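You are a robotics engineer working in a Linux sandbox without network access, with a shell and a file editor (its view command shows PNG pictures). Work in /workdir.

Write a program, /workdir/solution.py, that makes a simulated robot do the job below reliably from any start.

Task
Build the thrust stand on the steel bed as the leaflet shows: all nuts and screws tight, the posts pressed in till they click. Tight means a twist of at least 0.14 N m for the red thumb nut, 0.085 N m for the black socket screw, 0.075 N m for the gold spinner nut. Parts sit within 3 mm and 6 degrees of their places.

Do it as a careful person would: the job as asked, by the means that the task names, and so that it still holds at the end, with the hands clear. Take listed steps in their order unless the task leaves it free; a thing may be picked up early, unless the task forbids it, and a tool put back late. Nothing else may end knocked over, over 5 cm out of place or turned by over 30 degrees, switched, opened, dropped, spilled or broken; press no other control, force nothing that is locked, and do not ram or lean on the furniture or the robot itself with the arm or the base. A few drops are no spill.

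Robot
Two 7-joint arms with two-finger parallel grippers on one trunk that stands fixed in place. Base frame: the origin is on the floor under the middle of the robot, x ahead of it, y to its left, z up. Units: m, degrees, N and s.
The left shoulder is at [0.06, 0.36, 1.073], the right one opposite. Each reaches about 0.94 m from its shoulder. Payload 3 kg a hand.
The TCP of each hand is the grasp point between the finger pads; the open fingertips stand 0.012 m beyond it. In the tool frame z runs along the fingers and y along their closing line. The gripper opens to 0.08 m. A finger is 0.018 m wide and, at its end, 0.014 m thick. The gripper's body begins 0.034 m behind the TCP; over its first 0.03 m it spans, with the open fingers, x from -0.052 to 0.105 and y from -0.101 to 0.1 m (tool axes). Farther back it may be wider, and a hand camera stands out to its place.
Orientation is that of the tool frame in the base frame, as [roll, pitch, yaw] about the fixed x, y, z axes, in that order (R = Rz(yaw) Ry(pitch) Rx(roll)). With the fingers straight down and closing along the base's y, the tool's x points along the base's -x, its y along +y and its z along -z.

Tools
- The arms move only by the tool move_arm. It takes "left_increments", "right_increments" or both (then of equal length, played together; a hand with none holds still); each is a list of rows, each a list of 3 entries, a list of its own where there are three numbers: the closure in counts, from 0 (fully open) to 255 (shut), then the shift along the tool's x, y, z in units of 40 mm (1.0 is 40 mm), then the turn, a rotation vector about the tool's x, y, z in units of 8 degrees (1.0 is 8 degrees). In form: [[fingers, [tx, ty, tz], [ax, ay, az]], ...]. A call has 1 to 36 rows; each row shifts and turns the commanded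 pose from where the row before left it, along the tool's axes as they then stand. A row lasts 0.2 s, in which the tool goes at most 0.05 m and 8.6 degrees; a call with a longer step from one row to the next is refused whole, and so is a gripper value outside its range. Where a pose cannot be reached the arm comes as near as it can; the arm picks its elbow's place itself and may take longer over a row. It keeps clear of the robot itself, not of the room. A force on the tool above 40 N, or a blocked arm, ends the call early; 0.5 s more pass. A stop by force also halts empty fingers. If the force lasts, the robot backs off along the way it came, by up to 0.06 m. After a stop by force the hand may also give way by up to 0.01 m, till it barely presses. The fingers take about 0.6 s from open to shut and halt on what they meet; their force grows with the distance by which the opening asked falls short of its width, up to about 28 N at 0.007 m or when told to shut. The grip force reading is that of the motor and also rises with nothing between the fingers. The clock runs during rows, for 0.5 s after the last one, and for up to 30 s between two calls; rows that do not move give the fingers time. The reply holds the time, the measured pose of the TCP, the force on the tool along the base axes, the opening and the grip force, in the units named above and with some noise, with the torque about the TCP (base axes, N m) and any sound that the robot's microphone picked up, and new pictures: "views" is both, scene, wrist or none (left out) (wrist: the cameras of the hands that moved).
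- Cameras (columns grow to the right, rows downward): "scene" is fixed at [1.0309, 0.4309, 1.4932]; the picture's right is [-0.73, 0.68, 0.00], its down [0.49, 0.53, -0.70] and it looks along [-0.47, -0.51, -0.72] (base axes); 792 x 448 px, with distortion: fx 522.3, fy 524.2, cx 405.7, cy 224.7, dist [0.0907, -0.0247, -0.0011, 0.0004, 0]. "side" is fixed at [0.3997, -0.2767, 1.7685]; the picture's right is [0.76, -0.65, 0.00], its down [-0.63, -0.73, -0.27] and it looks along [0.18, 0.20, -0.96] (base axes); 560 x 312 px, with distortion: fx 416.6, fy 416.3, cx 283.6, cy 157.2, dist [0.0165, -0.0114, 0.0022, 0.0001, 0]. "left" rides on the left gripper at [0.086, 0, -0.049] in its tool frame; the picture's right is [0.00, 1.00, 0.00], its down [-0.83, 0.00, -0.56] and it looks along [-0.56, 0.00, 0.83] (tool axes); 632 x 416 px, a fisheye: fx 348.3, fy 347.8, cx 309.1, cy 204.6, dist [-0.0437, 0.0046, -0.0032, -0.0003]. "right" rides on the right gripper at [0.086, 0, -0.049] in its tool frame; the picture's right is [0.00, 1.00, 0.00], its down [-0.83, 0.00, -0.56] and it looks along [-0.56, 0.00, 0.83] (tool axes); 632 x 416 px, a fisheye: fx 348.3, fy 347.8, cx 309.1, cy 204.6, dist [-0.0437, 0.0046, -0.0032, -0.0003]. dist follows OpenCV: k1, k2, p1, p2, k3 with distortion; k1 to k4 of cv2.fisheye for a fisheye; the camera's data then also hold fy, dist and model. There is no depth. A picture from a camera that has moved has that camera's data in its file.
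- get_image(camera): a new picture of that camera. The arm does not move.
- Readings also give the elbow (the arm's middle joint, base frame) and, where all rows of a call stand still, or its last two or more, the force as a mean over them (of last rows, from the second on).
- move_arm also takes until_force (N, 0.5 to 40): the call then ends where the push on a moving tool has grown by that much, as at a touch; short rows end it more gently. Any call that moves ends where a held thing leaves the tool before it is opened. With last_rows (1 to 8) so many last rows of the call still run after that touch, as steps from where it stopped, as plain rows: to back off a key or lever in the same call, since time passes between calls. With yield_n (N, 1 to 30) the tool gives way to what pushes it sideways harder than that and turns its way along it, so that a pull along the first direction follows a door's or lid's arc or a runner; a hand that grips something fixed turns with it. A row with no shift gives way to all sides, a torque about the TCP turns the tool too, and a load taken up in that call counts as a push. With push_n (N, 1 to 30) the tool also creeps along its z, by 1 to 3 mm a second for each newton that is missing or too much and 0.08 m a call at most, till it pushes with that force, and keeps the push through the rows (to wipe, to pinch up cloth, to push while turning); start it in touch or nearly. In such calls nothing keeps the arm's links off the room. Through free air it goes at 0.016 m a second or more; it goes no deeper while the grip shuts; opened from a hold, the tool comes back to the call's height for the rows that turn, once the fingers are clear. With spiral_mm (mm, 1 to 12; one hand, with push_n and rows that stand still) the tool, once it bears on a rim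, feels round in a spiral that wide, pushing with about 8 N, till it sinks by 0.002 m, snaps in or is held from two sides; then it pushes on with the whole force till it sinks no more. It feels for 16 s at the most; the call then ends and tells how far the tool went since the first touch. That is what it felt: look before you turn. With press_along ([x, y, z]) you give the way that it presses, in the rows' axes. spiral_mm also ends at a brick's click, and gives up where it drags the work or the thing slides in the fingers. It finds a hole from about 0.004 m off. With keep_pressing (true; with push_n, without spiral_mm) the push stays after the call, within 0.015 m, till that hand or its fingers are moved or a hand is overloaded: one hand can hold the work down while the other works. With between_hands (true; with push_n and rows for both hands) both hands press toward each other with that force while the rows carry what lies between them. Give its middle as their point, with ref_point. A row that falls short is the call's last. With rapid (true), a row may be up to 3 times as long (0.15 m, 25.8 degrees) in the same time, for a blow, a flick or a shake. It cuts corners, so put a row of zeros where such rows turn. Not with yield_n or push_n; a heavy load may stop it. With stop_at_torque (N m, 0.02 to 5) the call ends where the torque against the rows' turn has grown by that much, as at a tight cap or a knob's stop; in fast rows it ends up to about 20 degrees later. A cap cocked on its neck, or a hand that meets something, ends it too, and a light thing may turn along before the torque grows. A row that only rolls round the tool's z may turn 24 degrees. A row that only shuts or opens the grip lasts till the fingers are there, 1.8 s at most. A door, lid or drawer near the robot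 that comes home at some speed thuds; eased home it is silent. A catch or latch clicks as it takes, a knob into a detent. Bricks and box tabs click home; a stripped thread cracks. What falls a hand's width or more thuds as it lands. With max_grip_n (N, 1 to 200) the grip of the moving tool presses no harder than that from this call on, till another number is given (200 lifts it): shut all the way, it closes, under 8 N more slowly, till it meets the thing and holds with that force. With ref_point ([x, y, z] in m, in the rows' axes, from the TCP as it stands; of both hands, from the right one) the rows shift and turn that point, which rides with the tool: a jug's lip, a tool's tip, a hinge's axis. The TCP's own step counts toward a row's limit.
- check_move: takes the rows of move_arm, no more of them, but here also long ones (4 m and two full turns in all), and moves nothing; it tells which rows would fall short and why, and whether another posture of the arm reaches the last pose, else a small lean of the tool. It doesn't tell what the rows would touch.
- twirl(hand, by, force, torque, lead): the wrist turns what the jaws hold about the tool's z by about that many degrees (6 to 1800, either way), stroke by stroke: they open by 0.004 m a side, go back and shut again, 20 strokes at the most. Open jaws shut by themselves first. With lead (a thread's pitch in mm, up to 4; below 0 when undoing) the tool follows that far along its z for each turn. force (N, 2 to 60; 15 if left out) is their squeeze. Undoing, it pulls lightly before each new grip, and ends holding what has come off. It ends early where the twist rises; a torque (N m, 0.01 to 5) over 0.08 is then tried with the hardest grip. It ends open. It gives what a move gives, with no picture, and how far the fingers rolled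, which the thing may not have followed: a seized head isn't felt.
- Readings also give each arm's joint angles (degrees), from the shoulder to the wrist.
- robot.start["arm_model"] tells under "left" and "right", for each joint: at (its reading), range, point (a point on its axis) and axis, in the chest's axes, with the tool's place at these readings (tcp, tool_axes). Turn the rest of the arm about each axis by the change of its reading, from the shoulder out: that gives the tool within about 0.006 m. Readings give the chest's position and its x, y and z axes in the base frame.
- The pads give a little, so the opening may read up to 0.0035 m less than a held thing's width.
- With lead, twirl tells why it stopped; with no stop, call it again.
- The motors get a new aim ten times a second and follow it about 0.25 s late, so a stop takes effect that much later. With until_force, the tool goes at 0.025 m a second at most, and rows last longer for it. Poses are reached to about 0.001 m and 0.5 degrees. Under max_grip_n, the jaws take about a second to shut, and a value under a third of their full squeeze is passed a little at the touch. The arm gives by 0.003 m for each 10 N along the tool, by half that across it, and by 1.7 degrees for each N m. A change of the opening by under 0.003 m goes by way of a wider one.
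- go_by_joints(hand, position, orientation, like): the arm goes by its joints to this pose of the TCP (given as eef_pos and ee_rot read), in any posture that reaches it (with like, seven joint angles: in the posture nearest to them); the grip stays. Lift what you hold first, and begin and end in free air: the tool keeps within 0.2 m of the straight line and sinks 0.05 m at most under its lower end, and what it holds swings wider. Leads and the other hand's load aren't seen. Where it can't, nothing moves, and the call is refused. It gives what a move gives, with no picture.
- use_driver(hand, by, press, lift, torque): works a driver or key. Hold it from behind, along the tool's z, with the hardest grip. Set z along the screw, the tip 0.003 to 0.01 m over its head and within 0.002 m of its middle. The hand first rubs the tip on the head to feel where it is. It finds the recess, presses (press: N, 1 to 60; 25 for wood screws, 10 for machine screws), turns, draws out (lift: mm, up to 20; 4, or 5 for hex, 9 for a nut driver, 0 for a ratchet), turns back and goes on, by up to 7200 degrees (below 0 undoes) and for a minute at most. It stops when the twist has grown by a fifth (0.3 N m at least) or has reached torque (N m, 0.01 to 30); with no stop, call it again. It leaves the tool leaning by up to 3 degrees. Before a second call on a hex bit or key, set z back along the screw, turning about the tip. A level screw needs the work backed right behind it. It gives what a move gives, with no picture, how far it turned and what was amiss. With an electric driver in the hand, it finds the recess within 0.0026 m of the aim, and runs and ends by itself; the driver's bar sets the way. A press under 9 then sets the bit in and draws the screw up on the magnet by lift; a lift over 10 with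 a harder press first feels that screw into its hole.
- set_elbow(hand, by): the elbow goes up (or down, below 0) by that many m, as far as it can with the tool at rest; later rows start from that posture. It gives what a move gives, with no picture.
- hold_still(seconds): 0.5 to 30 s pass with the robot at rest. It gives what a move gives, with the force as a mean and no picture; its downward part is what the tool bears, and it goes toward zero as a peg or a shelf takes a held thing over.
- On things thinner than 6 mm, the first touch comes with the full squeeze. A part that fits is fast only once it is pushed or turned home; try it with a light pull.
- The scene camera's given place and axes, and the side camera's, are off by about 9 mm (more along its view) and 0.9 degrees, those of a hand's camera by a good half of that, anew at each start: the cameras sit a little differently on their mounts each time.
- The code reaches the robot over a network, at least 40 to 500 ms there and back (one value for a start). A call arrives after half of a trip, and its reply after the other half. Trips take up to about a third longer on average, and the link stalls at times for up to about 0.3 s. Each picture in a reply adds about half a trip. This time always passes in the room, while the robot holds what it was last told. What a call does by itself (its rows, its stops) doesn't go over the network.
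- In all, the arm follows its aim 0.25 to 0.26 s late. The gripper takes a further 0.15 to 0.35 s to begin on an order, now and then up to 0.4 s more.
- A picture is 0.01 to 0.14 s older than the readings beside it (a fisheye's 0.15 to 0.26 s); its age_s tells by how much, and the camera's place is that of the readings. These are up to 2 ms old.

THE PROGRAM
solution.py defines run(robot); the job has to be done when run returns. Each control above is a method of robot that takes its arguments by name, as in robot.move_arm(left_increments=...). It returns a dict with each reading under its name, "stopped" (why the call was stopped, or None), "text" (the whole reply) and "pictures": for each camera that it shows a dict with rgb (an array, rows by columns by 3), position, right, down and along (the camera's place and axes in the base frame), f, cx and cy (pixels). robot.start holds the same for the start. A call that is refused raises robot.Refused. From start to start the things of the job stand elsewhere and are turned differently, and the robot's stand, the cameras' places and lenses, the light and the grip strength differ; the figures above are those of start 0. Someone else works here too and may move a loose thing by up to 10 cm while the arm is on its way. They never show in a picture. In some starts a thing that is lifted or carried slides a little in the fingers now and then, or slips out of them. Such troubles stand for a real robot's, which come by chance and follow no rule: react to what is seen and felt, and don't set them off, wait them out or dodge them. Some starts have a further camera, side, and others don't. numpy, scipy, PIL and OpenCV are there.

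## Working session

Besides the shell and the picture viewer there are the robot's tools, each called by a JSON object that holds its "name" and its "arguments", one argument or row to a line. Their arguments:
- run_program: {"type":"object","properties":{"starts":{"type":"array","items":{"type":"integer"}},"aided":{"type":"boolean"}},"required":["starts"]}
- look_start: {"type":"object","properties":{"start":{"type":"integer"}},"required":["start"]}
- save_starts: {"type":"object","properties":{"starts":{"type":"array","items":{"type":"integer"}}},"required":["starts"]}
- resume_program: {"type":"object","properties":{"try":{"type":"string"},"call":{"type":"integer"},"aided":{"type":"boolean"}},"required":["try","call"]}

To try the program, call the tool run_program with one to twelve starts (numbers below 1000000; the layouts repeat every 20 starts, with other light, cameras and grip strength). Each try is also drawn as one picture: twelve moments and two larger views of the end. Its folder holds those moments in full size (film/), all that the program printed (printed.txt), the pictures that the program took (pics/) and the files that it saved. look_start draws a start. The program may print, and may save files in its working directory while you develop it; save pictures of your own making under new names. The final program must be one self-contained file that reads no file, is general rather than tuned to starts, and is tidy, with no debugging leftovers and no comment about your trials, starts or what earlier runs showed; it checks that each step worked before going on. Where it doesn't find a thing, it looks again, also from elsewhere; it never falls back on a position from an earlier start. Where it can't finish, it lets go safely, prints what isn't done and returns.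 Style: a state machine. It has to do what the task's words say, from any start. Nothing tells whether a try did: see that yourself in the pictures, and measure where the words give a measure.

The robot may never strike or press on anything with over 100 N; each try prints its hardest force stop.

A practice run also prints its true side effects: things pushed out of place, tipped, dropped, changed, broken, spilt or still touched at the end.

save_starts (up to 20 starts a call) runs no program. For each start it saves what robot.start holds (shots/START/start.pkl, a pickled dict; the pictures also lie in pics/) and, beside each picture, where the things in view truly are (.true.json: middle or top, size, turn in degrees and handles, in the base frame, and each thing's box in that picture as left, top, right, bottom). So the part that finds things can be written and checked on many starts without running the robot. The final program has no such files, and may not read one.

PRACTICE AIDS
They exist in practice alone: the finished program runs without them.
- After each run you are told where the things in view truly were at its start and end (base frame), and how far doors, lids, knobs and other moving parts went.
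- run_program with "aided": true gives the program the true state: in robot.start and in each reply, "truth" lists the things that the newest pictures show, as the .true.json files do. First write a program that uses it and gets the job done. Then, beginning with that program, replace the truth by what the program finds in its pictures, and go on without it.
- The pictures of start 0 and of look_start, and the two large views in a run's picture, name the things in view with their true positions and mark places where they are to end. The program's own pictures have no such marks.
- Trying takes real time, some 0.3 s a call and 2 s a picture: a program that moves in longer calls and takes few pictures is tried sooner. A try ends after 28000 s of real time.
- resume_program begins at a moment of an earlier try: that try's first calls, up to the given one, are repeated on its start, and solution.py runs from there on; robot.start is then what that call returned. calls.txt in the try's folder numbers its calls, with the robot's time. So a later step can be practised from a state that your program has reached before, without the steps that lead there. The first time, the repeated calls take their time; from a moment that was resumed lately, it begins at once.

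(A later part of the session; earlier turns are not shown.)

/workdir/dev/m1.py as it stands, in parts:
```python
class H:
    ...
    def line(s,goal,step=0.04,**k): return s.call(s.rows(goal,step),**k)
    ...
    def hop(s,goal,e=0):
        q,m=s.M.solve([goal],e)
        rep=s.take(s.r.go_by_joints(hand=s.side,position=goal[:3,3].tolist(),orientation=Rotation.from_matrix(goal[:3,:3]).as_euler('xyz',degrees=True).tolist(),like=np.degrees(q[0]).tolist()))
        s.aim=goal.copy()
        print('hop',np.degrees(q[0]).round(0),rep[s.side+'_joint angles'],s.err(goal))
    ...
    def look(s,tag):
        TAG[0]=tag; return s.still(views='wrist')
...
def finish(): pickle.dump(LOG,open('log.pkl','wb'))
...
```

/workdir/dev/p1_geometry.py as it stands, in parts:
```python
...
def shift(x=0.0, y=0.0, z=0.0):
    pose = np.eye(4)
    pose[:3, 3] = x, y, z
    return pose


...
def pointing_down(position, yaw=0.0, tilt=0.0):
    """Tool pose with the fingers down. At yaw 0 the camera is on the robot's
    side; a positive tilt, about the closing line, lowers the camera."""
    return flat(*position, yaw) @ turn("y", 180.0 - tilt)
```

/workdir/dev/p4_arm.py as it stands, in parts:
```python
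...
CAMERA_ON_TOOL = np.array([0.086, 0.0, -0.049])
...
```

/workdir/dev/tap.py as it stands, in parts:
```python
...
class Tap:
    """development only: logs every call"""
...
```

```bash
cd /workdir/dev; cat p4_arm.py tap.py m1.py m1a.py
```

```text
# --------------------------------------------------------------------------
# The arms: reach and clearance
# --------------------------------------------------------------------------

CAMERA_ON_TOOL = np.array([0.086, 0.0, -0.049])
CAMERA_SLANT = 34.2
FINGERTIP = 12 * MM
FULL_OPENING = 80 * MM
HAND_BOXES = np.array([
    [[-22, -104, -60], [22, 104, -34]],
    [[-30, -104, -110], [30, 104, -60]],
    [[-30, -92, -152], [30, 92, -110]],
    [[-45, -45, -160], [45, 45, -100]],
    [[-53, -18, -84], [-20, 18, -39]],
    [[20, -9, -98], [80, 9, -68]],
    [[74, -18, -84], [114, 18, -46]],
]) * MM
CORNER_PICKS = np.array([[i, j, k] for i in (0, 1) for j in (0, 1) for k in (0, 1)])


def finger_boxes(opening):
    """Boxes round both fingers, in the tool frame."""
    inner = opening / 2
    boxes = []
    for half, thick, top, end in ((9, 14, -6, 12), (10.5, 21, -18, -6), (10.5, 27, -34, -18)):
        outer = inner + thick * MM
        boxes.append([[-half * MM, inner, top * MM], [half * MM, outer, end * MM]])
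        boxes.append([[-half * MM, -outer, top * MM], [half * MM, -inner, end * MM]])
    return np.array(boxes)


def box_corners(boxes):
    return boxes[:, CORNER_PICKS, np.arange(3)].reshape(-1, 3)


def gap_to_boxes(points, boxes):
    """Least signed distance from any of the points to any of the boxes."""
    if not len(points):
        return 1.0
    beyond = np.maximum(boxes[:, None, 0] - points, points - boxes[:, None, 1])
    outside = np.linalg.norm(np.maximum(beyond, 0), axis=-1)
    return float((outside + np.minimum(beyond.max(-1), 0)).min())


class ArmModel:
    """Kinematics of one arm, from the joint axes that the robot reports."""

    def __init__(self, start, side):
        model = start["arm_model"][side]
        chest = np.array(start["chest position"], float)
        self.at = np.radians(model["at"])
        self.limits = np.radians(model["range"])
        self.points = np.array(model["point"], float) + chest
        self.axes = unit(model["axis"])
        self.tool = shift(*(np.array(model["tcp"]) + chest))
        self.tool[:3, :3] = Rotation.from_matrix(np.array(model["tool_axes"]).T).as_matrix()
        self.sense = float(np.sign(self.axes[0, 2]))

    def forward(self, joints):
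        """Tool poses, joint points and joint axes for rows of joint angles."""
        pose = np.tile(np.eye(4), (len(joints), 1, 1))
        points, axes = [], []
        for point, axis, angle in zip(self.points, self.axes, (joints - self.at).T):
            points.append(pose[:, :3, :3] @ point + pose[:, :3, 3])
            axes.append(pose[:, :3, :3] @ axis)
            step = np.tile(np.eye(4), (len(joints), 1, 1))
            step[:, :3, :3] = Rotation.from_rotvec(angle[:, None] * axis).as_matrix()
            step[:, :3, 3] = point - step[:, :3, :3] @ point
            pose = pose @ step
        return pose @ self.tool, np.stack(points, 1), np.stack(axes, 1)

    def solve(self, poses, elbow_out=0.0):
        """Joint angles for each pose with the elbow so far left of upright, and
        how many degrees they stay inside the limits (below 0: out of reach)."""
        poses = np.asarray(poses)
        ahead = poses[:, :3, 3] - 0.2 * poses[:, :3, 2] - self.points[0]
        bearing = np.arctan2(ahead[:, 1], ahead[:, 0])
        leftward = np.stack([-np.sin(bearing), np.cos(bearing), 0 * bearing], 1)
        yaw = np.arctan2(-poses[:, 0, 1], poses[:, 1, 1])
        joints = np.tile(np.radians([0.0, 25.0, 0.0, 125.0, 0.0, 40.0, 0.0]), (len(poses), 1))
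        joints[:, 2] = -self.sense * np.sign(elbow_out)
        joints[:, 0] = self.sense * bearing - joints[:, 2]
        joints[:, 6] = self.sense * (bearing - yaw)
        for _ in range(30):
            tool, points, axes = self.forward(joints)
            twist = poses[:, :3, :3] @ tool[:, :3, :3].transpose(0, 2, 1)
            posture, posture_slope = -0.2 * joints[:, 2], np.zeros((len(poses), 7))
            posture_slope[:, 2] = 0.2
            if elbow_out:
                posture = elbow_out - ((points[:, 3] - self.points[0]) * leftward).sum(1)
                swing = np.cross(axes[:, :3], points[:, 3:4] - points[:, :3])
                posture_slope[:, :3] = (swing * leftward[:, None]).sum(-1)
            miss = np.hstack([poses[:, :3, 3] - tool[:, :3, 3],
                              0.2 * Rotation.from_matrix(twist).as_rotvec(), posture[:, None]])
            if np.abs(miss).max() < 1e-4:
                break
            sweep = np.cross(axes, tool[:, None, :3, 3] - points)
            slope = np.concatenate([sweep, 0.2 * axes, posture_slope[..., None]], -1)
            normal = slope @ slope.transpose(0, 2, 1) + 1e-5 * np.eye(7)
            step = np.linalg.solve(normal, slope @ miss[..., None])[..., 0]
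            joints += step / np.maximum(1, np.abs(step).max(1, keepdims=True) / 0.4)
        middle = self.limits.mean(1)
        joints = middle + wrap(joints - middle, 2 * math.pi)
        room = np.minimum(joints - self.limits[:, 0], self.limits[:, 1] - joints)
        room[:, 3] = np.minimum(room[:, 3], joints[:, 3] - math.radians(28))
        return joints, np.where(np.abs(miss).max(1) < 5e-4, np.degrees(room.min(1)), -1.0)

    def spheres(self, joints):
        """Centres (rows, spheres, 3) and radii of balls that cover the arm's links."""
        tool, points, axes = self.forward(joints)
        elbow, wrist, down = points[:, 3], points[:, 4], tool[:, :3, 2]
        flange = tool[:, :3, 3] - 0.207 * down
        balls = [(points[:, 2], 0.065), ((points[:, 0] + points[:, 2]) / 2, 0.065),
                 (elbow + 0.055 * axes[:, 3], 0.062), (elbow - 0.055 * axes[:, 3], 0.062),
                 (0.7 * elbow + 0.3 * wrist, 0.075), (0.35 * elbow + 0.65 * wrist, 0.06),
                 (wrist, 0.055), (wrist + 0.07 * axes[:, 5], 0.06),
                 (flange, 0.052), (flange - 0.04 * down, 0.052)]
        return np.stack([centre for centre, _ in balls], 1), np.array([r for _, r in balls])
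import time as _t, pickle as _pk
class Tap:
    """development only: logs every call"""
    def __init__(s,r):
        s._r=r; s.start=r.start; s.Refused=r.Refused; s._f=open('log.txt','w'); s._n=0; s._t0=_t.time()
    def __getattr__(s,name):
        fn=getattr(s._r,name)
        def call(**k):
            s._n+=1
            d={a:(('%d rows g%d'%(len(b),b[-1][0])) if a.endswith('increments') else b) for a,b in k.items()}
            try: rep=fn(**k)
            except s._r.Refused as e:
                s._f.write('#%d %s %s REFUSED %s\n'%(s._n,name,d,e)); s._f.flush(); raise
            h=k.get('hand') or ('left' if 'left_increments' in k and 'right_increments' not in k else 'right')
            known=('clock','left_','right_','chest','left joints','right joints','taken')
            extra=[l for l in rep['text'].split('\n') if not l.startswith(known)]
            st=''
            if h+'_eef_pos' in rep:
                st='t%.1f p%s r%s F%s M%s w%.4f gf%.1f'%(rep['clock'],rep[h+'_eef_pos'],rep[h+'_ee_rot'],rep[h+'_contact_force'],rep[h+'_moment'],rep[h+'_gripper_width'],rep[h+'_finger_force'])
            s._f.write('#%d [%.0f] %s %s %s %s %s\n'%(s._n,_t.time()-s._t0,name,d,st,('STOP '+str(rep['stopped'])) if rep.get('stopped') else '',' | '.join(extra))); s._f.flush()
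            s.last=rep
            return rep
        return call
class H:
    def __init__(s,robot,side):
        s.r=robot; s.side=side; s.M=ArmModel(robot.start,side); s.take(robot.start); s.aim=s.pose.copy()
        s.grip=0 if s.w>0.078 else (255 if robot.start[side+'_finger_force']>5 else int(255*(1-s.w/0.08)))
    def take(s,rep):
        s.rep=rep
        s.pose=shift(*rep[s.side+'_eef_pos']); s.pose[:3,:3]=Rotation.from_euler('xyz',rep[s.side+'_ee_rot'],degrees=True).as_matrix()
        s.w=rep[s.side+'_gripper_width']; s.F=np.array(rep[s.side+'_contact_force'])
        if rep['stopped']: s.aim=s.pose.copy()
        for t in rep.get('truth') or []: TR.append(t)
        for c,p in (rep.get('pictures') or {}).items(): LOG.append(dict(tag=TAG[0],cam=c,pic=p,pose=s.pose.copy(),w=s.w,truth=rep.get('truth')))
        return rep
    def rows(s,goal,step=0.04):
        rel=inverse(s.aim)@goal; rv=Rotation.from_matrix(rel[:3,:3]).as_rotvec(degrees=True)
        n=max(1,math.ceil(np.linalg.norm(rel[:3,3])/step),math.ceil(np.linalg.norm(rv)/8))
        s.aim=goal.copy()
        return [[s.grip,(Rotation.from_rotvec(-rv*i/n,degrees=True).apply(rel[:3,3])/n/0.04).tolist(),(rv/n/8).tolist()] for i in range(n)]
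    def call(s,rows,**k): return s.take(s.r.move_arm(**{s.side+'_increments':rows},**k))
    def line(s,goal,step=0.04,**k): return s.call(s.rows(goal,step),**k)
    def still(s,n=1,**k): return s.call([[s.grip,[0,0,0],[0,0,0]]]*n,**k)
    def open(s,w,**k):
        s.grip=int(round(255*(1-w/0.08))); return s.still(**k)
    def hop(s,goal,e=0):
        q,m=s.M.solve([goal],e)
        rep=s.take(s.r.go_by_joints(hand=s.side,position=goal[:3,3].tolist(),orientation=Rotation.from_matrix(goal[:3,:3]).as_euler('xyz',degrees=True).tolist(),like=np.degrees(q[0]).tolist()))
        s.aim=goal.copy()
        print('hop',np.degrees(q[0]).round(0),rep[s.side+'_joint angles'],s.err(goal))
    def err(s,goal): return ((s.pose[:3,3]-goal[:3,3])*1e3).round(1),np.degrees(Rotation.from_matrix(s.pose[:3,:3]@goal[:3,:3].T).as_rotvec()).round(1)
    def servo(s,goal,tol=0.00035):
        for i in range(4):
            d=goal[:3,3]-s.pose[:3,3]
            if np.hypot(d[0],d[1])<tol and abs(d[2])<0.001: break
            s.line(shift(*(0.75*d))@s.aim)
        print('  servo',i,s.err(goal))
    def look(s,tag):
        TAG[0]=tag; return s.still(views='wrist')
TR=[];LOG=[];TAG=['']
def truth(name,k=0):
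    c=[t for t in TR if t['name'].endswith(name)]
    return c
def show(name):
    for t in LOG[-1]['truth'] or []:
        if name in t['name']: print('   truth',t['name'],t['centre'],t['yaw'],t['tilt'],t['foot_top_z'])
def pick(A,p,yaw,w,tag,h=0.06):
    G=pointing_down(p,yaw)
    A.grip=int(255*(1-w/0.08)); A.line(shift(z=max(0,0.93-A.aim[2,3]))@A.aim)
    A.hop(raised(G,0.93-p[2]))
    A.line(raised(G,h)); A.look(tag+' hover'); show(tag)
    A.line(raised(G,0.02)); A.servo(raised(G,0.02))
    A.line(raised(A.aim,-0.02),step=0.01); print('  at',A.err(G))
    A.grip=255; A.still(); print('  gripped',A.w,A.err(G)); g=A.pose.copy()
    A.line(raised(A.aim,0.06),step=0.02); A.look(tag+' held'); show(tag)
    return g
def carry(A,G,h,tag):
    A.line(shift(z=max(0,0.93-A.aim[2,3]))@A.aim)
    A.hop(raised(G,0.93-G[2,3]))
    A.line(raised(G,h)); A.servo(raised(G,h)); A.look(tag+' over'); show(tag)
def done(A,w,tag):
    A.open(w); A.aim=A.pose.copy(); A.line(raised(A.aim,0.06)); A.look(tag+' placed'); show(tag)
def finish(): pickle.dump(LOG,open('log.pkl','wb'))
import pickle
np.set_printoptions(precision=4,suppress=True,linewidth=200)
BX,BY=0.5379,-0.1749
def run(robot):
    robot=Tap(robot)
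    A=H(robot,'right'); L=H(robot,'left')
    try:
        L.hop(pointing_down([0.30,0.62,1.15],0))
        # block
        pick(A,[0.396,-0.057,0.756],69,0.04,'block')
        G=pointing_down([BX,BY+0.1055,0.766],90)
        carry(A,G,0.052,'block')
        A.line(raised(A.aim,-0.056),until_force=3); print(A.err(G),A.F)
        if A.pose[2,3]>G[2,3]+0.004:
            A.still(4,push_n=8,spiral_mm=4); print(A.err(G),A.F)
        done(A,0.04,'block')
        # cell
        pick(A,[0.330,-0.170,0.756],81,0.04,'cell')
        G=pointing_down([BX,BY+0.0535,0.778],-90)
        carry(A,G,0.04,'cell')
        A.line(raised(A.aim,-0.044),until_force=3); print(A.err(G),A.F)
        if A.pose[2,3]>G[2,3]+0.004:
            A.still(4,push_n=8,spiral_mm=4); print(A.err(G),A.F)
        done(A,0.04,'cell')
        for p,u in (([0.423,-0.182,0.7545],0.082),([0.381,0.057,0.7545],0.129)):
            pick(A,p,0,0.034,'thumb')
            G=pointing_down([BX,BY+u,0.784+0.0145],0)
            carry(A,G,0.018,'thumb')
            A.line(raised(A.aim,-0.018),until_force=3); print(A.err(G),A.F)
            for k in range(4):
                r=A.take(robot.twirl(hand='right',by=1800,lead=1.0,torque=0.2,force=15)); print(A.err(G),A.F,A.w)
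                if r['stopped']: break
            A.aim=A.pose.copy()
            done(A,0.034,'thumb')
    finally: finish()
```

```bash
cd /workdir/dev; cat m1b.py m1c.py m1d.py cam.py meas.py lg.sh sheet.py
```

```text
def run(robot):
    robot=Tap(robot)
    A=H(robot,'right'); L=H(robot,'left')
    try:
        G=pointing_down([BX,BY+0.129,0.784+0.015],yaw_of(A.pose)-180)
        A.line(G); A.servo(G)
        r=A.take(robot.twirl(hand='right',by=1800,lead=1.0,torque=0.2,force=15)); print(A.err(G),A.F,A.w)
        A.aim=A.pose.copy()
        done(A,0.034,'thumb')
        # motor
        p=[0.342,-0.370,0.758]; G=pointing_down(p,59)
        A.grip=int(255*(1-0.048/0.08)); A.line(shift(z=max(0,0.93-A.aim[2,3]))@A.aim)
        A.hop(raised(G,0.93-p[2]),0.18)
        A.line(raised(G,0.07)); print(A.err(raised(G,0.07)),A.rep['right_joint angles']); A.look('motor hover')
        A.line(raised(G,0.0),step=0.02); A.servo(G); print(A.rep['right_joint angles'])
        A.grip=255; A.still(); print('  gripped',A.w,A.err(G))
        A.line(raised(A.aim,0.06),step=0.02); A.look('motor held'); show('motor')
        A.line(shift(z=max(0,0.93-A.aim[2,3]))@A.aim); print(A.rep['right_joint angles'])
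        G=pointing_down([BX,BY,0.784-0.006+0.018],90)
        carry(A,G,0.014,'motor')
        A.line(raised(A.aim,-0.018),until_force=3); print(A.err(G),A.F)
        if A.pose[2,3]>G[2,3]+0.003:
            A.still(4,push_n=8,spiral_mm=4); print(A.err(G),A.F)
        done(A,0.048,'motor')
        for p,u,yaw,py in (([0.409,-0.340,0.763],0.024,-90,-90),([0.515,-0.422,0.763],-0.024,90,175)):
            p=np.array(p)+pointing_down([0,0,0],py)[:3,0]*0.002
            pick(A,p,py,0.022,'screw')
            G=pointing_down([BX,BY+u+np.sign(u)*0.002,0.784+0.023],yaw)
            carry(A,G,0.014,'screw')
            A.line(raised(A.aim,-0.018),until_force=3); print(A.err(G),A.F)
            if A.pose[2,3]>G[2,3]+0.003:
                A.still(4,push_n=8,spiral_mm=3); print(A.err(G),A.F)
            done(A,0.02,'screw')
        pick(A,[0.458,-0.427,0.872],0,0.045,'driver',0.07)
        z0=0.872-0.744
        for u in (0.024,-0.024):
            G=pointing_down([BX,BY+u,0.802+z0],0)
            A.line(shift(z=max(0,0.97-A.aim[2,3]))@A.aim)
            A.hop(raised(G,0.97-G[2,3]))
            A.line(raised(G,0.006)); A.servo(raised(G,0.006)); A.look('driver over'); show('driver'); show('screw')
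            for k in range(5):
                r=A.take(robot.use_driver(hand='right',by=3600,press=10,lift=5,torque=0.13)); print(A.err(G),A.F,A.w); A.aim=A.pose.copy()
                A.look('driver on'); show('driver'); show('screw')
                if r['stopped']: break
                tip=A.pose@np.array([0,0,z0,1])
                A.line(pointing_down(tip[:3]+[0,0,z0],yaw_of(A.pose)-180))
            A.line(raised(A.aim,0.03))
    finally: finish()
def run(robot):
    robot=Tap(robot)
    A=H(robot,'right'); L=H(robot,'left')
    try:
        A.line(shift(0.1,0.05,0)@A.aim); print(A.rep['right_joint angles'])
        G=pointing_down([BX,BY,0.784-0.006+0.018],90)
        carry(A,G,0.014,'motor')
        A.line(raised(A.aim,-0.018),until_force=3); print(A.err(G),A.F)
        if A.pose[2,3]>G[2,3]+0.003:
            A.still(4,push_n=8,spiral_mm=4); print(A.err(G),A.F)
        done(A,0.048,'motor')
        for p,u,yaw,py in (([0.409,-0.340,0.763],0.024,-90,-90),([0.515,-0.422,0.763],-0.024,90,175)):
            p=np.array(p)+pointing_down([0,0,0],py)[:3,0]*0.002
            pick(A,p,py,0.022,'screw')
            G=pointing_down([BX,BY+u+np.sign(u)*0.002,0.784+0.023],yaw)
            carry(A,G,0.014,'screw')
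            A.line(raised(A.aim,-0.018),until_force=3); print(A.err(G),A.F)
            if A.pose[2,3]>G[2,3]+0.003:
                A.still(4,push_n=8,spiral_mm=3); print(A.err(G),A.F)
            done(A,0.02,'screw')
        pick(A,[0.458,-0.427,0.872],0,0.045,'driver',0.07)
        z0=0.872-0.744
        for u in (0.024,-0.024):
            G=pointing_down([BX,BY+u,0.802+z0],0)
            A.line(shift(z=max(0,0.97-A.aim[2,3]))@A.aim)
            A.hop(raised(G,0.97-G[2,3]))
            A.line(raised(G,0.006)); A.servo(raised(G,0.006)); A.look('driver over'); show('driver'); show('screw')
            for k in range(5):
                r=A.take(robot.use_driver(hand='right',by=3600,press=10,lift=5,torque=0.13)); print(A.err(G),A.F,A.w); A.aim=A.pose.copy()
                A.look('driver on'); show('driver'); show('screw')
                if r['stopped']: break
                tip=A.pose@np.array([0,0,z0,1])
                A.line(pointing_down(tip[:3]+[0,0,z0],yaw_of(A.pose)-180))
            A.line(raised(A.aim,0.03))
    finally: finish()
def run(robot):
    robot=Tap(robot)
    A=H(robot,'right'); L=H(robot,'left')
    try:
      for u in (0.129,0.082):
        G=pointing_down([BX,BY+u,0.784+0.015],130)
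        A.open(0.032)
        A.line(raised(A.aim,0.03)); A.hop(raised(G,0.03))
        A.line(G); A.servo(G); A.look('a'); show('thumb')
        A.grip=255; A.still(); 
        r=robot.hold_still(seconds=1); print(A.w,r['right_moment'],r['right_contact_force'])
        for k in range(10):
            r=A.call([[255,[0,0,0],[0,0,0.25 if k<5 else 1]]]+[[255,[0,0,0],[0,0,0]]]*4)
            print(k,r['right_ee_rot'],r['right_moment'],r['right_contact_force'],r['stopped'])
            if abs(r['right_moment'][2])>0.22: break
        A.look('a'); show('thumb'); A.aim=A.pose.copy()
    finally: finish()
import numpy as np, cv2
from scipy.spatial.transform import Rotation as Rot
class View:
    def __init__(s,pic,fix=None):
        s.rgb=pic['rgb']; s.k=np.array(pic['dist'],float); s.fish=pic['model']=='fisheye'
        s.f=np.array([pic['f'],pic['fy']]); s.c=np.array([pic['cx'],pic['cy']])
        A=np.array([pic['right'],pic['down'],pic['along']],float).T
        u,_,vt=np.linalg.svd(A); s.R0=u@vt; s.p0=np.array(pic['position'],float)
        s.mount(np.zeros(6) if fix is None else fix)
    def mount(s,fix):
        s.p=s.p0+s.R0@fix[:3]; s.R=s.R0@Rot.from_rotvec(fix[3:]).as_matrix()
    def project(s,P):
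        q=(np.asarray(P,float)-s.p)@s.R
        if s.fish:
            r=np.hypot(q[...,0],q[...,1])+1e-12; t=np.arctan2(r,q[...,2]); t2=np.minimum(t,1.35)**2
            d=t*(1+t2*(s.k[0]+t2*(s.k[1]+t2*(s.k[2]+t2*s.k[3]))))
            return q[...,:2]*(d/r)[...,None]*s.f+s.c
        z=np.maximum(q[...,2],1e-6); x=q[...,0]/z; y=q[...,1]/z; r2=np.minimum(x*x+y*y,1.5)
        g=1+r2*(s.k[0]+r2*(s.k[1]+r2*s.k[4]))
        return np.stack([x*g+2*s.k[2]*x*y+s.k[3]*(r2+2*x*x),y*g+s.k[2]*(r2+2*y*y)+2*s.k[3]*x*y],-1)*s.f+s.c
    def rays(s,uv):
        m=(np.asarray(uv,float)-s.c)/s.f
        if s.fish:
            d=np.hypot(m[...,0],m[...,1])+1e-12; t=d.copy()
            for _ in range(8):
                t2=t*t; t=d/(1+t2*(s.k[0]+t2*(s.k[1]+t2*(s.k[2]+t2*s.k[3]))))
            q=np.concatenate([m*(np.sin(t)/d)[...,None],np.cos(t)[...,None]],-1)
        else:
            n=cv2.undistortPoints(m.reshape(-1,1,2),np.eye(3),s.k).reshape(m.shape)
            q=np.concatenate([n,np.ones(n.shape[:-1]+(1,))],-1); q/=np.linalg.norm(q,axis=-1,keepdims=True)
        return q@s.R.T
    def hit(s,uv,z):
        d=s.rays(uv); return s.p+d*((z-s.p[2])/d[...,2])[...,None]
    def plane(s,o,ex,ey,nx,ny,img=None):
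        g=np.asarray(o)+(np.arange(nx)-(nx-1)/2)[None,:,None]*np.asarray(ex)+(np.arange(ny)-(ny-1)/2)[:,None,None]*np.asarray(ey)
        uv=s.project(g).astype(np.float32)
        return cv2.remap(s.rgb if img is None else img,uv[...,0],uv[...,1],cv2.INTER_CUBIC)
def triangulate(views,uvs):
    A=np.zeros((3,3)); b=np.zeros(3)
    for v,uv in zip(views,uvs):
        d=v.rays(np.array(uv,float)); M=np.eye(3)-np.outer(d,d); A+=M; b+=M@v.p
    return np.linalg.solve(A,b)
import pickle,numpy as np,cv2
from cam import *; from sheet import sheet
np.set_printoptions(precision=4,suppress=True,linewidth=200)
def grid(im,res,step,x0=0,y0=0,gamma=0.7,lab=2):
    im=(255*(im/255.)**gamma).astype(np.uint8); o=im.copy(); h,w=im.shape[:2]
    for k in range(-60,61):
        x=int(round((w-1)/2+(k*step-x0)/res)); y=int(round((h-1)/2-(k*step-y0)/res))
        c=(255,255,0) if k%lab==0 else (0,255,255)
        if 0<=x<w:
            cv2.line(o,(x,0),(x,h),c,1)
            if k%lab==0: cv2.putText(im,'%g'%round(k*step*1e3),(x+2,h-4),0,0.4,(255,255,255),1,cv2.LINE_AA)
        if 0<=y<h:
            cv2.line(o,(0,y),(w,y),c,1)
            if k%lab==0: cv2.putText(im,'%g'%round(k*step*1e3),(2,y-2),0,0.4,(255,255,255),1,cv2.LINE_AA)
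    return cv2.addWeighted(im,0.78,o,0.22,0)
def side(v,P,w,h,res,step=0.005,z0=0.74,ex=None):
    d=np.array(P)-v.p; d[2]=0; d/=np.linalg.norm(d)
    if ex is None: ex=np.array([d[1],-d[0],0])
    return grid(v.plane(P,np.array(ex)*res,[0,0,-res],int(w/res),int(h/res)),res,step,0,P[2]-z0)
def top(v,P,yaw,w,h,res,step=0.005):
    c,s=np.cos(np.radians(yaw)),np.sin(np.radians(yaw))
    return grid(v.plane(P,np.array([c,s,0])*res,np.array([s,-c,0])*res,int(w/res),int(h/res)),res,step)
if __name__=='__main__':
    fix=np.load('fix11.npy')
    L=pickle.load(open('../runs/006_start11/log.pkl','rb')); V=[View(l['pic'],fix) for l in L]
    ims=[side(V[0],L[0]['lp']+[0,0,0.08],0.24,0.22,0.0005,0.01,L[0]['lp'][2],[1,0,0]),side(V[1],L[1]['lp']+[0,0,0.08],0.24,0.22,0.0005,0.01,L[1]['lp'][2],[1,0,0]),
     side(V[2],L[2]['lp']+[0,0,0.03],0.12,0.11,0.00025,0.005,L[2]['lp'][2],[1,0,0]),
     side(V[4],[0.538,-0.06,0.77],0.08,0.08,0.00018,ex=[0,-1,0]),side(V[5],[0.44,0.09,0.785],0.08,0.1,0.00022),side(V[6],[0.63,-0.32,0.752],0.04,0.04,0.0001),
     side(V[7],[0.578,-0.377,0.752],0.04,0.04,0.0001),side(V[8],[0.458,-0.427,0.82],0.16,0.17,0.0004),side(V[9],[0.409,-0.34,0.752],0.04,0.04,0.0001),
     side(V[10],[0.342,-0.37,0.765],0.07,0.07,0.00016),side(V[11],[0.423,-0.182,0.752],0.04,0.04,0.0001),side(V[9],[0.342,-0.37,0.765],0.07,0.07,0.00016)]
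    sheet(ims,4,'../v/a.png')
#!/bin/bash
# compact log view: lg.sh run from to
sed -n "${2:-1},${3:-\$}p" /workdir/runs/$1*/log.txt | sed -e "s/'right_increments': //; s/'left_increments': /L /; s/'hand': 'right', //; s/'position.*'like': [^]]*]//; s/move_arm //; s/the commanded pose is now the measured one//; s/'//g; s/, /,/g" | cut -c1-${4:-420}
import cv2,numpy as np
def sheet(ims,cols,path,scale=1.0,labels=None,gamma=1.0):
    out=[]
    for k,i in enumerate(ims):
        i=np.ascontiguousarray(i)
        if i.ndim==2: i=cv2.cvtColor(i,cv2.COLOR_GRAY2RGB)
        if gamma!=1: i=(255*(i/255.)**gamma).astype(np.uint8)
        if scale!=1: i=cv2.resize(i,None,fx=scale,fy=scale,interpolation=cv2.INTER_CUBIC)
        i=i.copy()
        if labels: cv2.putText(i,str(labels[k]),(4,16),0,0.55,(255,255,0),1,cv2.LINE_AA)
        out.append(i)
    h=max(i.shape[0] for i in out); w=max(i.shape[1] for i in out)
    out=[np.pad(i,((0,h-i.shape[0]),(0,w-i.shape[1]),(0,0))) for i in out]
    while len(out)%cols: out.append(out[0]*0)
    cv2.imwrite(path,np.vstack([np.hstack(out[r:r+cols]) for r in range(0,len(out),cols)])[:,:,::-1])
```

```bash
cd /workdir; dev/lg.sh 007 60 101 600; echo; dev/lg.sh 008 1 30 500; cat runs/009_start11/printed.txt | head -60
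```

```text
#60 [73] {1 rows g255} t72.2 p[0.4218,-0.1824,0.7548] r[179.8,0.0,179.8] F[-0.8,0.0,-0.1] M[0.0,0.02,-0.02] w0.0190 gf33.7  
#61 [75] {3 rows g255} t73.4 p[0.4224,-0.1816,0.8148] r[179.8,0.0,179.8] F[0.6,-0.7,-0.2] M[0.04,0.02,0.0] w0.0190 gf34.3  
#62 [77] {1 rows g255,views: wrist} t74.2 p[0.4223,-0.1816,0.8148] r[179.8,0.0,179.8] F[0.0,-0.9,0.7] M[0.03,-0.01,0.01] w0.0190 gf34.1  
#63 [78] {3 rows g255} t75.4 p[0.4213,-0.183,0.9294] r[179.8,0.0,179.8] F[0.9,-0.4,-0.9] M[-0.01,0.02,-0.01] w0.0190 gf33.8  
#64 [80] go_by_joints {} t77.0 p[0.5379,-0.0928,0.9294] r[179.8,0.0,179.8] F[0.3,0.2,-0.6] M[-0.03,0.0,0.01] w0.0190 gf34.5  
#65 [81] {3 rows g255} t78.2 p[0.5395,-0.0936,0.8162] r[179.8,0.0,179.8] F[-1.0,0.7,0.0] M[0.02,0.02,0.01] w0.0190 gf34.2  
#66 [82] {1 rows g255} t79.0 p[0.5383,-0.0926,0.8162] r[179.8,0.0,179.8] F[-0.4,-0.7,-0.1] M[0.0,0.01,-0.01] w0.0190 gf33.6  
#67 [83] {1 rows g255} t79.8 p[0.5374,-0.0938,0.8173] r[179.8,0.0,179.8] F[0.1,0.0,-0.3] M[0.03,-0.06,0.01] w0.0190 gf34.0  
#68 [84] {1 rows g255} t80.5 p[0.5377,-0.0924,0.8159] r[179.8,0.0,179.8] F[0.1,-0.2,0.6] M[-0.01,-0.03,0.03] w0.0190 gf33.3  
#69 [85] {1 rows g255} t81.3 p[0.5376,-0.0926,0.817] r[179.8,0.0,179.8] F[-0.1,0.5,-0.1] M[0.01,-0.01,0.01] w0.0190 gf33.4  
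#70 [87] {1 rows g255,views: wrist} t82.1 p[0.5376,-0.0926,0.8168] r[179.8,0.0,179.8] F[-0.1,-0.5,-0.3] M[0.02,0.01,0.03] w0.0190 gf33.9  
#71 [88] {1 rows g255,until_force: 3} t83.5 p[0.5378,-0.0929,0.8085] r[179.8,0.1,179.8] F[0.1,-0.6,0.6] M[0.0,-0.03,0.01] w0.0189 gf34.0 STOP stopped in row 1 (right hand): the force on the tool changed by as much as was asked; the commanded pose now lies on the rows line,as far along as the tool got stopped in row 1 (right hand): the force on the tool changed by as much as was asked; the commanded pose now lies on the rows line,as far along as the tool got
#72 [153] twirl {by: 1800,lead: 1.0,torque: 0.2,force: 15} t145.9 p[0.5382,-0.093,0.8053] r[-180.0,-0.1,69.0] F[0.2,-0.6,-0.1] M[0.01,-0.01,-0.01] w0.0312 gf0.1  fingers rolled: 1010.0 | strokes: 7
#73 [233] twirl {by: 1800,lead: 1.0,torque: 0.2,force: 15} t206.9 p[0.5379,-0.093,0.8039] r[-179.9,0.0,68.6] F[0.2,-0.2,0.1] M[-0.01,-0.01,0.02] w0.0312 gf0.0  fingers rolled: 900.0 | strokes: 6
#74 [322] twirl {by: 1800,lead: 1.0,torque: 0.2,force: 15} t281.4 p[0.5384,-0.093,0.8031] r[-179.8,-0.7,-158.8] F[0.1,0.4,0.0] M[-0.01,-0.05,0.0] w0.0308 gf0.1 STOP the twist at the wrist rose to the torque asked for fingers rolled: 762.0 | strokes: 7 | stopped: the twist at the wrist rose to the torque asked for
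#75 [323] {1 rows g147} t282.7 p[0.5384,-0.093,0.8031] r[-179.8,-0.7,-158.7] F[-0.3,0.0,-0.3] M[0.02,-0.02,-0.03] w0.0338 gf0.1  
#76 [324] {2 rows g147} t283.7 p[0.538,-0.0936,0.8633] r[-179.8,-0.7,-158.8] F[-0.2,0.2,-0.5] M[0.01,0.03,0.02] w0.0338 gf0.0  
#77 [326] {1 rows g147,views: wrist} t284.5 p[0.538,-0.0936,0.8632] r[-179.8,-0.7,-158.8] F[-0.7,-1.1,0.0] M[0.0,-0.02,0.04] w0.0338 gf0.1  
#78 [327] {2 rows g146} t285.5 p[0.5384,-0.0914,0.931] r[-179.8,-0.7,-158.7] F[0.8,-0.5,-0.4] M[-0.01,0.01,0.03] w0.0338 gf0.1  
#79 [328] go_by_joints {} t287.3 p[0.3806,0.0572,0.9303] r[-179.8,0.0,-179.9] F[-0.6,0.9,0.1] M[0.01,0.01,0.01] w0.0338 gf0.1  
#80 [329] {3 rows g146} t288.5 p[0.3818,0.0561,0.8147] r[-179.8,-0.2,-179.8] F[-0.4,0.3,0.6] M[0.03,-0.01,0.0] w0.0338 gf0.1  
#81 [330] {1 rows g146,views: wrist} t289.3 p[0.3819,0.056,0.8147] r[-179.8,-0.2,-179.8] F[-0.5,0.3,-0.3] M[0.0,0.01,-0.01] w0.0338 gf0.1  
#82 [331] {2 rows g146} t290.3 p[0.3814,0.0563,0.7745] r[-179.8,-0.2,-179.8] F[-0.7,-0.7,0.5] M[0.0,-0.04,-0.02] w0.0338 gf0.1  
#83 [332] {1 rows g146} t291.1 p[0.3814,0.0574,0.7744] r[-179.8,-0.2,-179.8] F[-0.2,-0.5,-0.4] M[-0.02,0.02,0.01] w0.0338 gf0.1  
#84 [332] {1 rows g146} t291.9 p[0.3801,0.0574,0.7741] r[-179.8,-0.2,-179.8] F[0.7,0.5,0.0] M[0.0,-0.02,0.03] w0.0338 gf0.1  
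#85 [333] {1 rows g146} t292.7 p[0.3808,0.0571,0.774] r[-179.8,-0.2,-179.8] F[0.3,0.3,0.5] M[-0.01,-0.01,0.0] w0.0338 gf0.0  
#86 [334] {3 rows g146} t293.9 p[0.3815,0.0571,0.754] r[-179.8,-0.2,-179.8] F[0.3,0.3,0.0] M[0.01,0.0,0.0] w0.0338 gf0.0  
#87 [335] {1 rows g255} t295.1 p[0.3815,0.0572,0.7541] r[-179.8,-0.2,-179.8] F[0.4,-0.6,-0.2] M[0.0,-0.03,-0.01] w0.0187 gf33.9  
#88 [337] {4 rows g255} t296.4 p[0.381,0.0569,0.8133] r[-179.8,-0.2,-179.8] F[0.8,-0.2,-0.1] M[0.07,0.02,-0.02] w0.0187 gf34.1  
#89 [340] {1 rows g255,views: wrist} t297.2 p[0.3811,0.0571,0.8135] r[-179.8,-0.2,-179.8] F[0.3,0.5,0.0] M[0.01,-0.03,-0.02] w0.0187 gf34.6  
#90 [342] {3 rows g255} t298.5 p[0.3806,0.0577,0.9315] r[179.9,0.0,-179.9] F[0.4,-0.2,-0.2] M[-0.02,0.03,0.0] w0.0187 gf33.9  
#91 [344] go_by_joints {} t299.8 p[0.5385,-0.0461,0.9303] r[-180.0,0.0,-179.9] F[0.5,0.1,-0.2] M[0.02,0.03,-0.03] w0.0187 gf34.0  
#92 [346] {3 rows g255} t300.9 p[0.5406,-0.0448,0.8165] r[179.9,0.1,-179.8] F[-0.2,0.0,0.4] M[0.0,-0.01,0.01] w0.0187 gf34.2  
#93 [347] {1 rows g255} t301.7 p[0.5371,-0.0461,0.816] r[179.9,0.1,-179.9] F[0.0,0.6,-0.1] M[-0.04,0.0,-0.03] w0.0187 gf33.8  
#94 [348] {1 rows g255} t302.5 p[0.5369,-0.046,0.8161] r[179.9,0.1,-179.8] F[0.1,0.0,-0.3] M[0.03,0.0,0.01] w0.0187 gf34.1  
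#95 [349] {1 rows g255} t303.3 p[0.5378,-0.0462,0.817] r[179.9,0.0,-179.9] F[-1.4,0.3,-0.2] M[-0.01,-0.01,0.0] w0.0187 gf33.8  
#96 [351] {1 rows g255,views: wrist} t304.1 p[0.5378,-0.0462,0.8169] r[179.9,0.0,-179.8] F[0.3,0.3,0.1] M[0.0,-0.02,-0.03] w0.0187 gf33.6  
#97 [354] {1 rows g255,until_force: 3} t305.6 p[0.5381,-0.0461,0.8042] r[179.9,0.1,-179.8] F[0.2,1.0,-0.9] M[-0.01,0.02,0.02] w0.0187 gf34.0 STOP stopped in row 1 (right hand): the force on the tool changed by as much as was asked; the commanded pose now lies on the rows line,as far along as the tool got stopped in row 1 (right hand): the force on the tool changed by as much as was asked; the commanded pose now lies on the rows line,as far along as the tool got
#98 [428] twirl {by: 1800,lead: 1.0,torque: 0.2,force: 15} t367.5 p[0.5376,-0.0459,0.8022] r[-179.8,0.4,79.4] F[0.0,0.6,-0.2] M[-0.01,0.0,0.01] w0.0310 gf0.0  fingers rolled: 1000.0 | strokes: 7
#99 [518] twirl {by: 1800,lead: 1.0,torque: 0.2,force: 15} t429.1 p[0.5377,-0.0462,0.8005] r[-179.5,-0.1,79.2] F[-0.2,-0.1,0.5] M[-0.01,0.03,-0.04] w0.0310 gf0.1  fingers rolled: 900.0 | strokes: 6
#100 [602] twirl {by: 1800,lead: 1.0,torque: 0.2,force: 15} t492.0 p[0.5376,-0.0465,0.8003] r[-179.5,-0.7,79.0] F[0.4,0.1,-0.1] M[-0.02,-0.01,-0.01] w0.0304 gf0.1  fingers rolled: 900.0 | strokes: 6
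#101 [679] twirl {by: 1800,lead: 1.0,torque: 0.2,force: 15} t555.7 p[0.5376,-0.0454,0.7995] r[-179.5,-1.3,79.2] F[0.4,0.4,-0.6] M[0.03,0.02,0.02] w0.0311 gf0.1  fingers rolled: 900.0 | strokes: 6

#1 [1] {1 rows g155} t556.5 p[0.5377,-0.046,0.7987] r[180.0,-0.1,79.2] F[-0.5,-0.2,0.4] M[0.03,0.02,0.01] w0.0313 gf0.0  
#2 [93] twirl {by: 1800,lead: 1.0,torque: 0.2,force: 15} t619.3 p[0.5379,-0.0485,0.7993] r[180.0,-0.2,79.4] F[-0.6,-0.3,0.3] M[-0.02,0.01,-0.01] w0.0312 gf0.0  fingers rolled: 900.0 | strokes: 6
#3 [95] {1 rows g147} t620.6 p[0.5379,-0.0485,0.7993] r[180.0,-0.2,79.4] F[1.0,0.1,-0.2] M[-0.02,-0.01,0.0] w0.0342 gf0.0  
#4 [96] {2 rows g147} t621.6 p[0.5364,-0.0474,0.8597] r[-180.0,-0.4,79.4] F[0.5,0.0,0.4] M[-0.02,0.01,-0.01] w0.0342 gf0.0  
#5 [98] {1 rows g147,views: wrist} t622.4 p[0.5365,-0.0476,0.8596] r[180.0,-0.2,79.4] F[0.3,0.3,-0.3] M[0.02,0.04,0.02] w0.0342 gf0.1  
#6 [100] {2 rows g102} t623.5 p[0.5377,-0.0482,0.9283] r[180.0,-0.3,79.4] F[0.3,0.5,0.0] M[-0.01,0.02,0.04] w0.0482 gf0.1  
#7 [105] go_by_joints {} t629.3 p[0.3417,-0.3705,0.9301] r[-179.9,-0.2,-121.1] F[0.1,-0.2,0.2] M[0.01,-0.02,0.05] w0.0482 gf0.1  
#8 [107] {3 rows g102} t630.6 p[0.3416,-0.3695,0.8278] r[-179.9,-0.2,-121.1] F[-0.7,-0.5,-0.2] M[0.04,0.0,0.0] w0.0482 gf0.1  
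#9 [109] {1 rows g102,views: wrist} t631.4 p[0.3414,-0.3693,0.8279] r[-179.9,-0.2,-121.1] F[0.1,0.4,-1.2] M[-0.03,0.0,-0.02] w0.0482 gf0.1  
#10 [112] {4 rows g102} t633.3 p[0.3416,-0.3706,0.7579] r[180.0,-0.2,-121.2] F[-0.2,0.3,0.1] M[0.02,-0.02,-0.03] w0.0482 gf0.1  
#11 [112] {1 rows g102} t634.1 p[0.3421,-0.3702,0.7577] r[179.9,-0.3,-121.2] F[0.1,-0.1,0.8] M[-0.01,0.01,-0.02] w0.0482 gf0.1  
#12 [114] {1 rows g255} t635.6 p[0.3422,-0.3695,0.7577] r[179.9,-0.3,-121.2] F[0.5,0.1,0.6] M[0.01,-0.03,-0.03] w0.0317 gf33.8  
#13 [121] {4 rows g255} t638.2 p[0.3421,-0.371,0.8176] r[179.9,-0.3,-121.2] F[0.7,0.0,-1.3] M[0.01,0.02,0.01] w0.0317 gf34.1  
#14 [123] {1 rows g255,views: wrist} t639.0 p[0.3422,-0.3711,0.8174] r[179.9,-0.3,-121.2] F[-0.4,-0.1,-1.7] M[0.02,0.02,0.0] w0.0317 gf34.2  
#15 [126] {3 rows g255} t640.3 p[0.3421,-0.3678,0.9298] r[179.9,-0.2,-121.3] F[0.1,-0.2,-1.4] M[-0.02,-0.02,0.0] w0.0317 gf34.2  
#16 [127] {1 rows g255} t641.1 p[0.3426,-0.3678,0.93] r[179.9,-0.3,-121.2] F[-0.3,-0.7,-0.8] M[0.02,0.01,0.01] w0.0317 gf34.1  
#17 go_by_joints {} REFUSED it found no way there; nothing moved
hop [ 33.  26.  -0. 122.  -0.  31. -97.] [32.3, 26.1, 1.0, 122.4, -0.8, 31.6, -96.1] (array([ 0. ,  0.1, -0.1]), array([-0.1,  0.1, -0. ]))
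  servo 3 (array([ 0.2,  0.3, -0.5]), array([-0.1,  0.1, -0. ]))
   truth red thumb nut [0.538, -0.093, 0.791] 157.0 0 [0.784, 0.798]
   truth red thumb nut [0.537, -0.046, 0.791] 9.0 0 [0.784, 0.798]
0.0193 [0.0, 0.02, 0.01] [-2.2, -1.6, 0.4]
0 [179.8, 0.0, -52.0] [0.06, -0.12, 0.08] [-2.0, -3.0, 1.1] None
1 [179.6, 0.0, -53.9] [0.05, -0.08, 0.08] [-3.5, -3.7, -0.4] None
2 [179.9, 0.0, -55.9] [0.03, -0.09, 0.0] [-3.0, -3.4, 0.3] None
3 [179.7, 0.0, -58.0] [-0.1, 0.1, 0.05] [-3.8, -2.6, -0.7] None
4 [179.8, 0.2, -60.2] [-0.02, 0.02, -0.04] [-3.1, -3.8, 1.3] None
5 [179.9, -0.1, -67.7] [0.02, 0.02, 0.07] [-1.9, -3.9, 0.8] None
6 [179.7, -0.1, -75.8] [-0.04, -0.01, 0.06] [-3.2, -0.5, -0.5] None
7 [179.8, -0.2, -83.7] [-0.01, 0.02, 0.11] [-3.5, -0.8, -0.1] None
8 [179.7, 0.0, -92.0] [0.04, 0.07, 0.02] [-4.4, -0.4, 0.5] None
9 [-180.0, -0.1, -99.9] [-0.08, 0.11, 0.02] [-2.0, -2.5, -0.1] None
   truth red thumb nut [0.538, -0.093, 0.791] 157.0 0 [0.784, 0.798]
   truth red thumb nut [0.537, -0.046, 0.791] -5.0 0 [0.784, 0.798]
hop [  29.   23.   -0.  128.   -0.   29. -101.] [28.9, 23.1, 0.3, 127.7, -0.1, 29.1, -100.7] (array([ 0. , -0.1, -0.2]), array([ 0.1, -0.1, -0. ]))
  servo 2 (array([-0.1,  0.3,  0.3]), array([-0. , -0. , -0.2]))
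   truth red thumb nut [0.538, -0.093, 0.791] 157.0 0 [0.784, 0.798]
   truth red thumb nut [0.537, -0.046, 0.791] -5.0 0 [0.784, 0.798]
0.0193 [0.09, -0.09, 0.0] [-2.3, -1.1, 0.0]
0 [180.0, 0.0, -52.0] [0.06, -0.09, 0.07] [-1.9, -0.6, 3.1] None
1 [179.9, 0.0, -53.9] [0.04, -0.05, 0.07] [-2.6, -3.6, 4.8] None
2 [179.9, 0.0, -56.1] [-0.01, 0.04, 0.08] [-1.0, -2.8, 4.1] None
3 [179.9, 0.1, -57.8] [0.03, 0.0, 0.05] [1.3, 1.4, 0.3] None
4 [179.9, 0.1, -59.8] [-0.04, 0.1, 0.0] [-0.2, -0.8, 1.6] None
5 [179.9, 0.1, -67.8] [0.02, 0.01, 0.02] [-2.6, -1.3, 2.1] None
6 [179.9, 0.2, -75.8] [0.04, 0.11, 0.13] [-2.8, -2.1, 2.2] None
7 [-180.0, 0.2, -83.7] [0.04, -0.18, 0.1] [-1.3, -1.1, 1.1] None
8 [180.0, 0.0, -91.9] [-0.01, -0.05, 0.04] [-2.9, -0.3, 1.5] None
9 [179.9, 0.0, -100.2] [-0.04, -0.06, -0.01] [-4.9, 0.6, 1.9] None
   truth red thumb nut [0.538, -0.093, 0.791] 148.0 0 [0.784, 0.798]
   truth red thumb nut [0.537, -0.046, 0.791] -5.0 0 [0.784, 0.798]
```

View /workdir/start0/pics/000_scene.png

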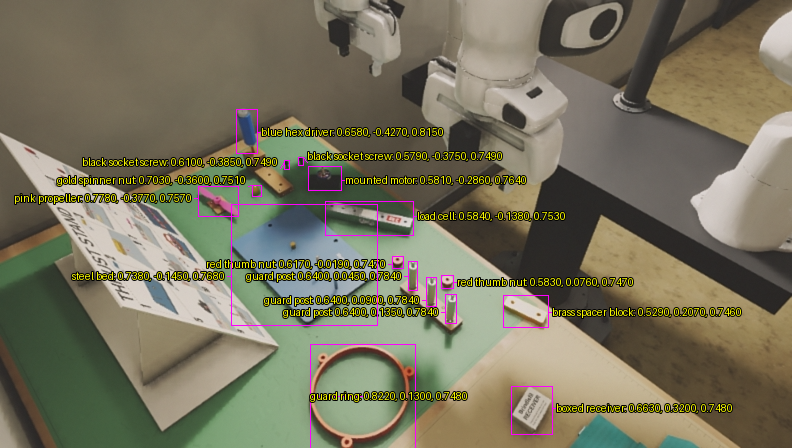

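```bash
cd /workdir/dev; cat > m3.py <<'EOF'
import time
def run(robot):
    robot=Tap(robot); t0=time.time(); print('T0',time.strftime('%H:%M:%S'))
    A=H(robot,'right'); L=H(robot,'left')
    try:
        bed=[t for t in robot.start['truth'] if t['name']=='steel bed'][0]['centre']
        bx,by=bed[0],bed[1]
        L.line(shift(z=max(0,1.1-L.aim[2,3]))@L.aim)
        L.hop(pointing_down([0.30,0.62,1.15],0))
        A.line(shift(z=max(0,1.05-A.aim[2,3]))@A.aim)
        def cam_at(p,yaw,tilt):
            T=pointing_down([0,0,0],yaw,tilt); T[:3,3]=np.array(p)-T[:3,:3]@CAMERA_ON_TOOL; return T
        A.hop(cam_at([0.50,-0.25,1.15],0,-15)); A.look('first')
        for dx,dy,z,yaw,tilt in ((-0.13,-0.2,1.03,0,-25),(-0.13,0.0,1.03,0,-25),(-0.13,0.22,1.03,0,-25),(-0.03,0.2,1.05,0,-10),(-0.03,-0.2,1.05,0,-10)):
            A.hop(cam_at([bx+dx,by+dy,z],yaw,tilt)); A.look('survey')
        for yaw,tilt,d in ((0,0,0.2),(90,0,0.2),(-90,0,0.2),(0,-30,0.2),(0,15,0.2)):
            T=pointing_down([0,0,0],yaw,tilt); along=T[:3,:3]@np.array([-0.56,0,0.83])
            A.hop(cam_at(np.array([bx,by,0.75])-along*d,yaw,tilt)); A.look('bed')
    finally: finish(); print('T1',time.strftime('%H:%M:%S'))
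EOF
cat p1_geometry.py p4_arm.py tap.py m1.py m3.py > ../solution.py
```

```text
(no output)
```

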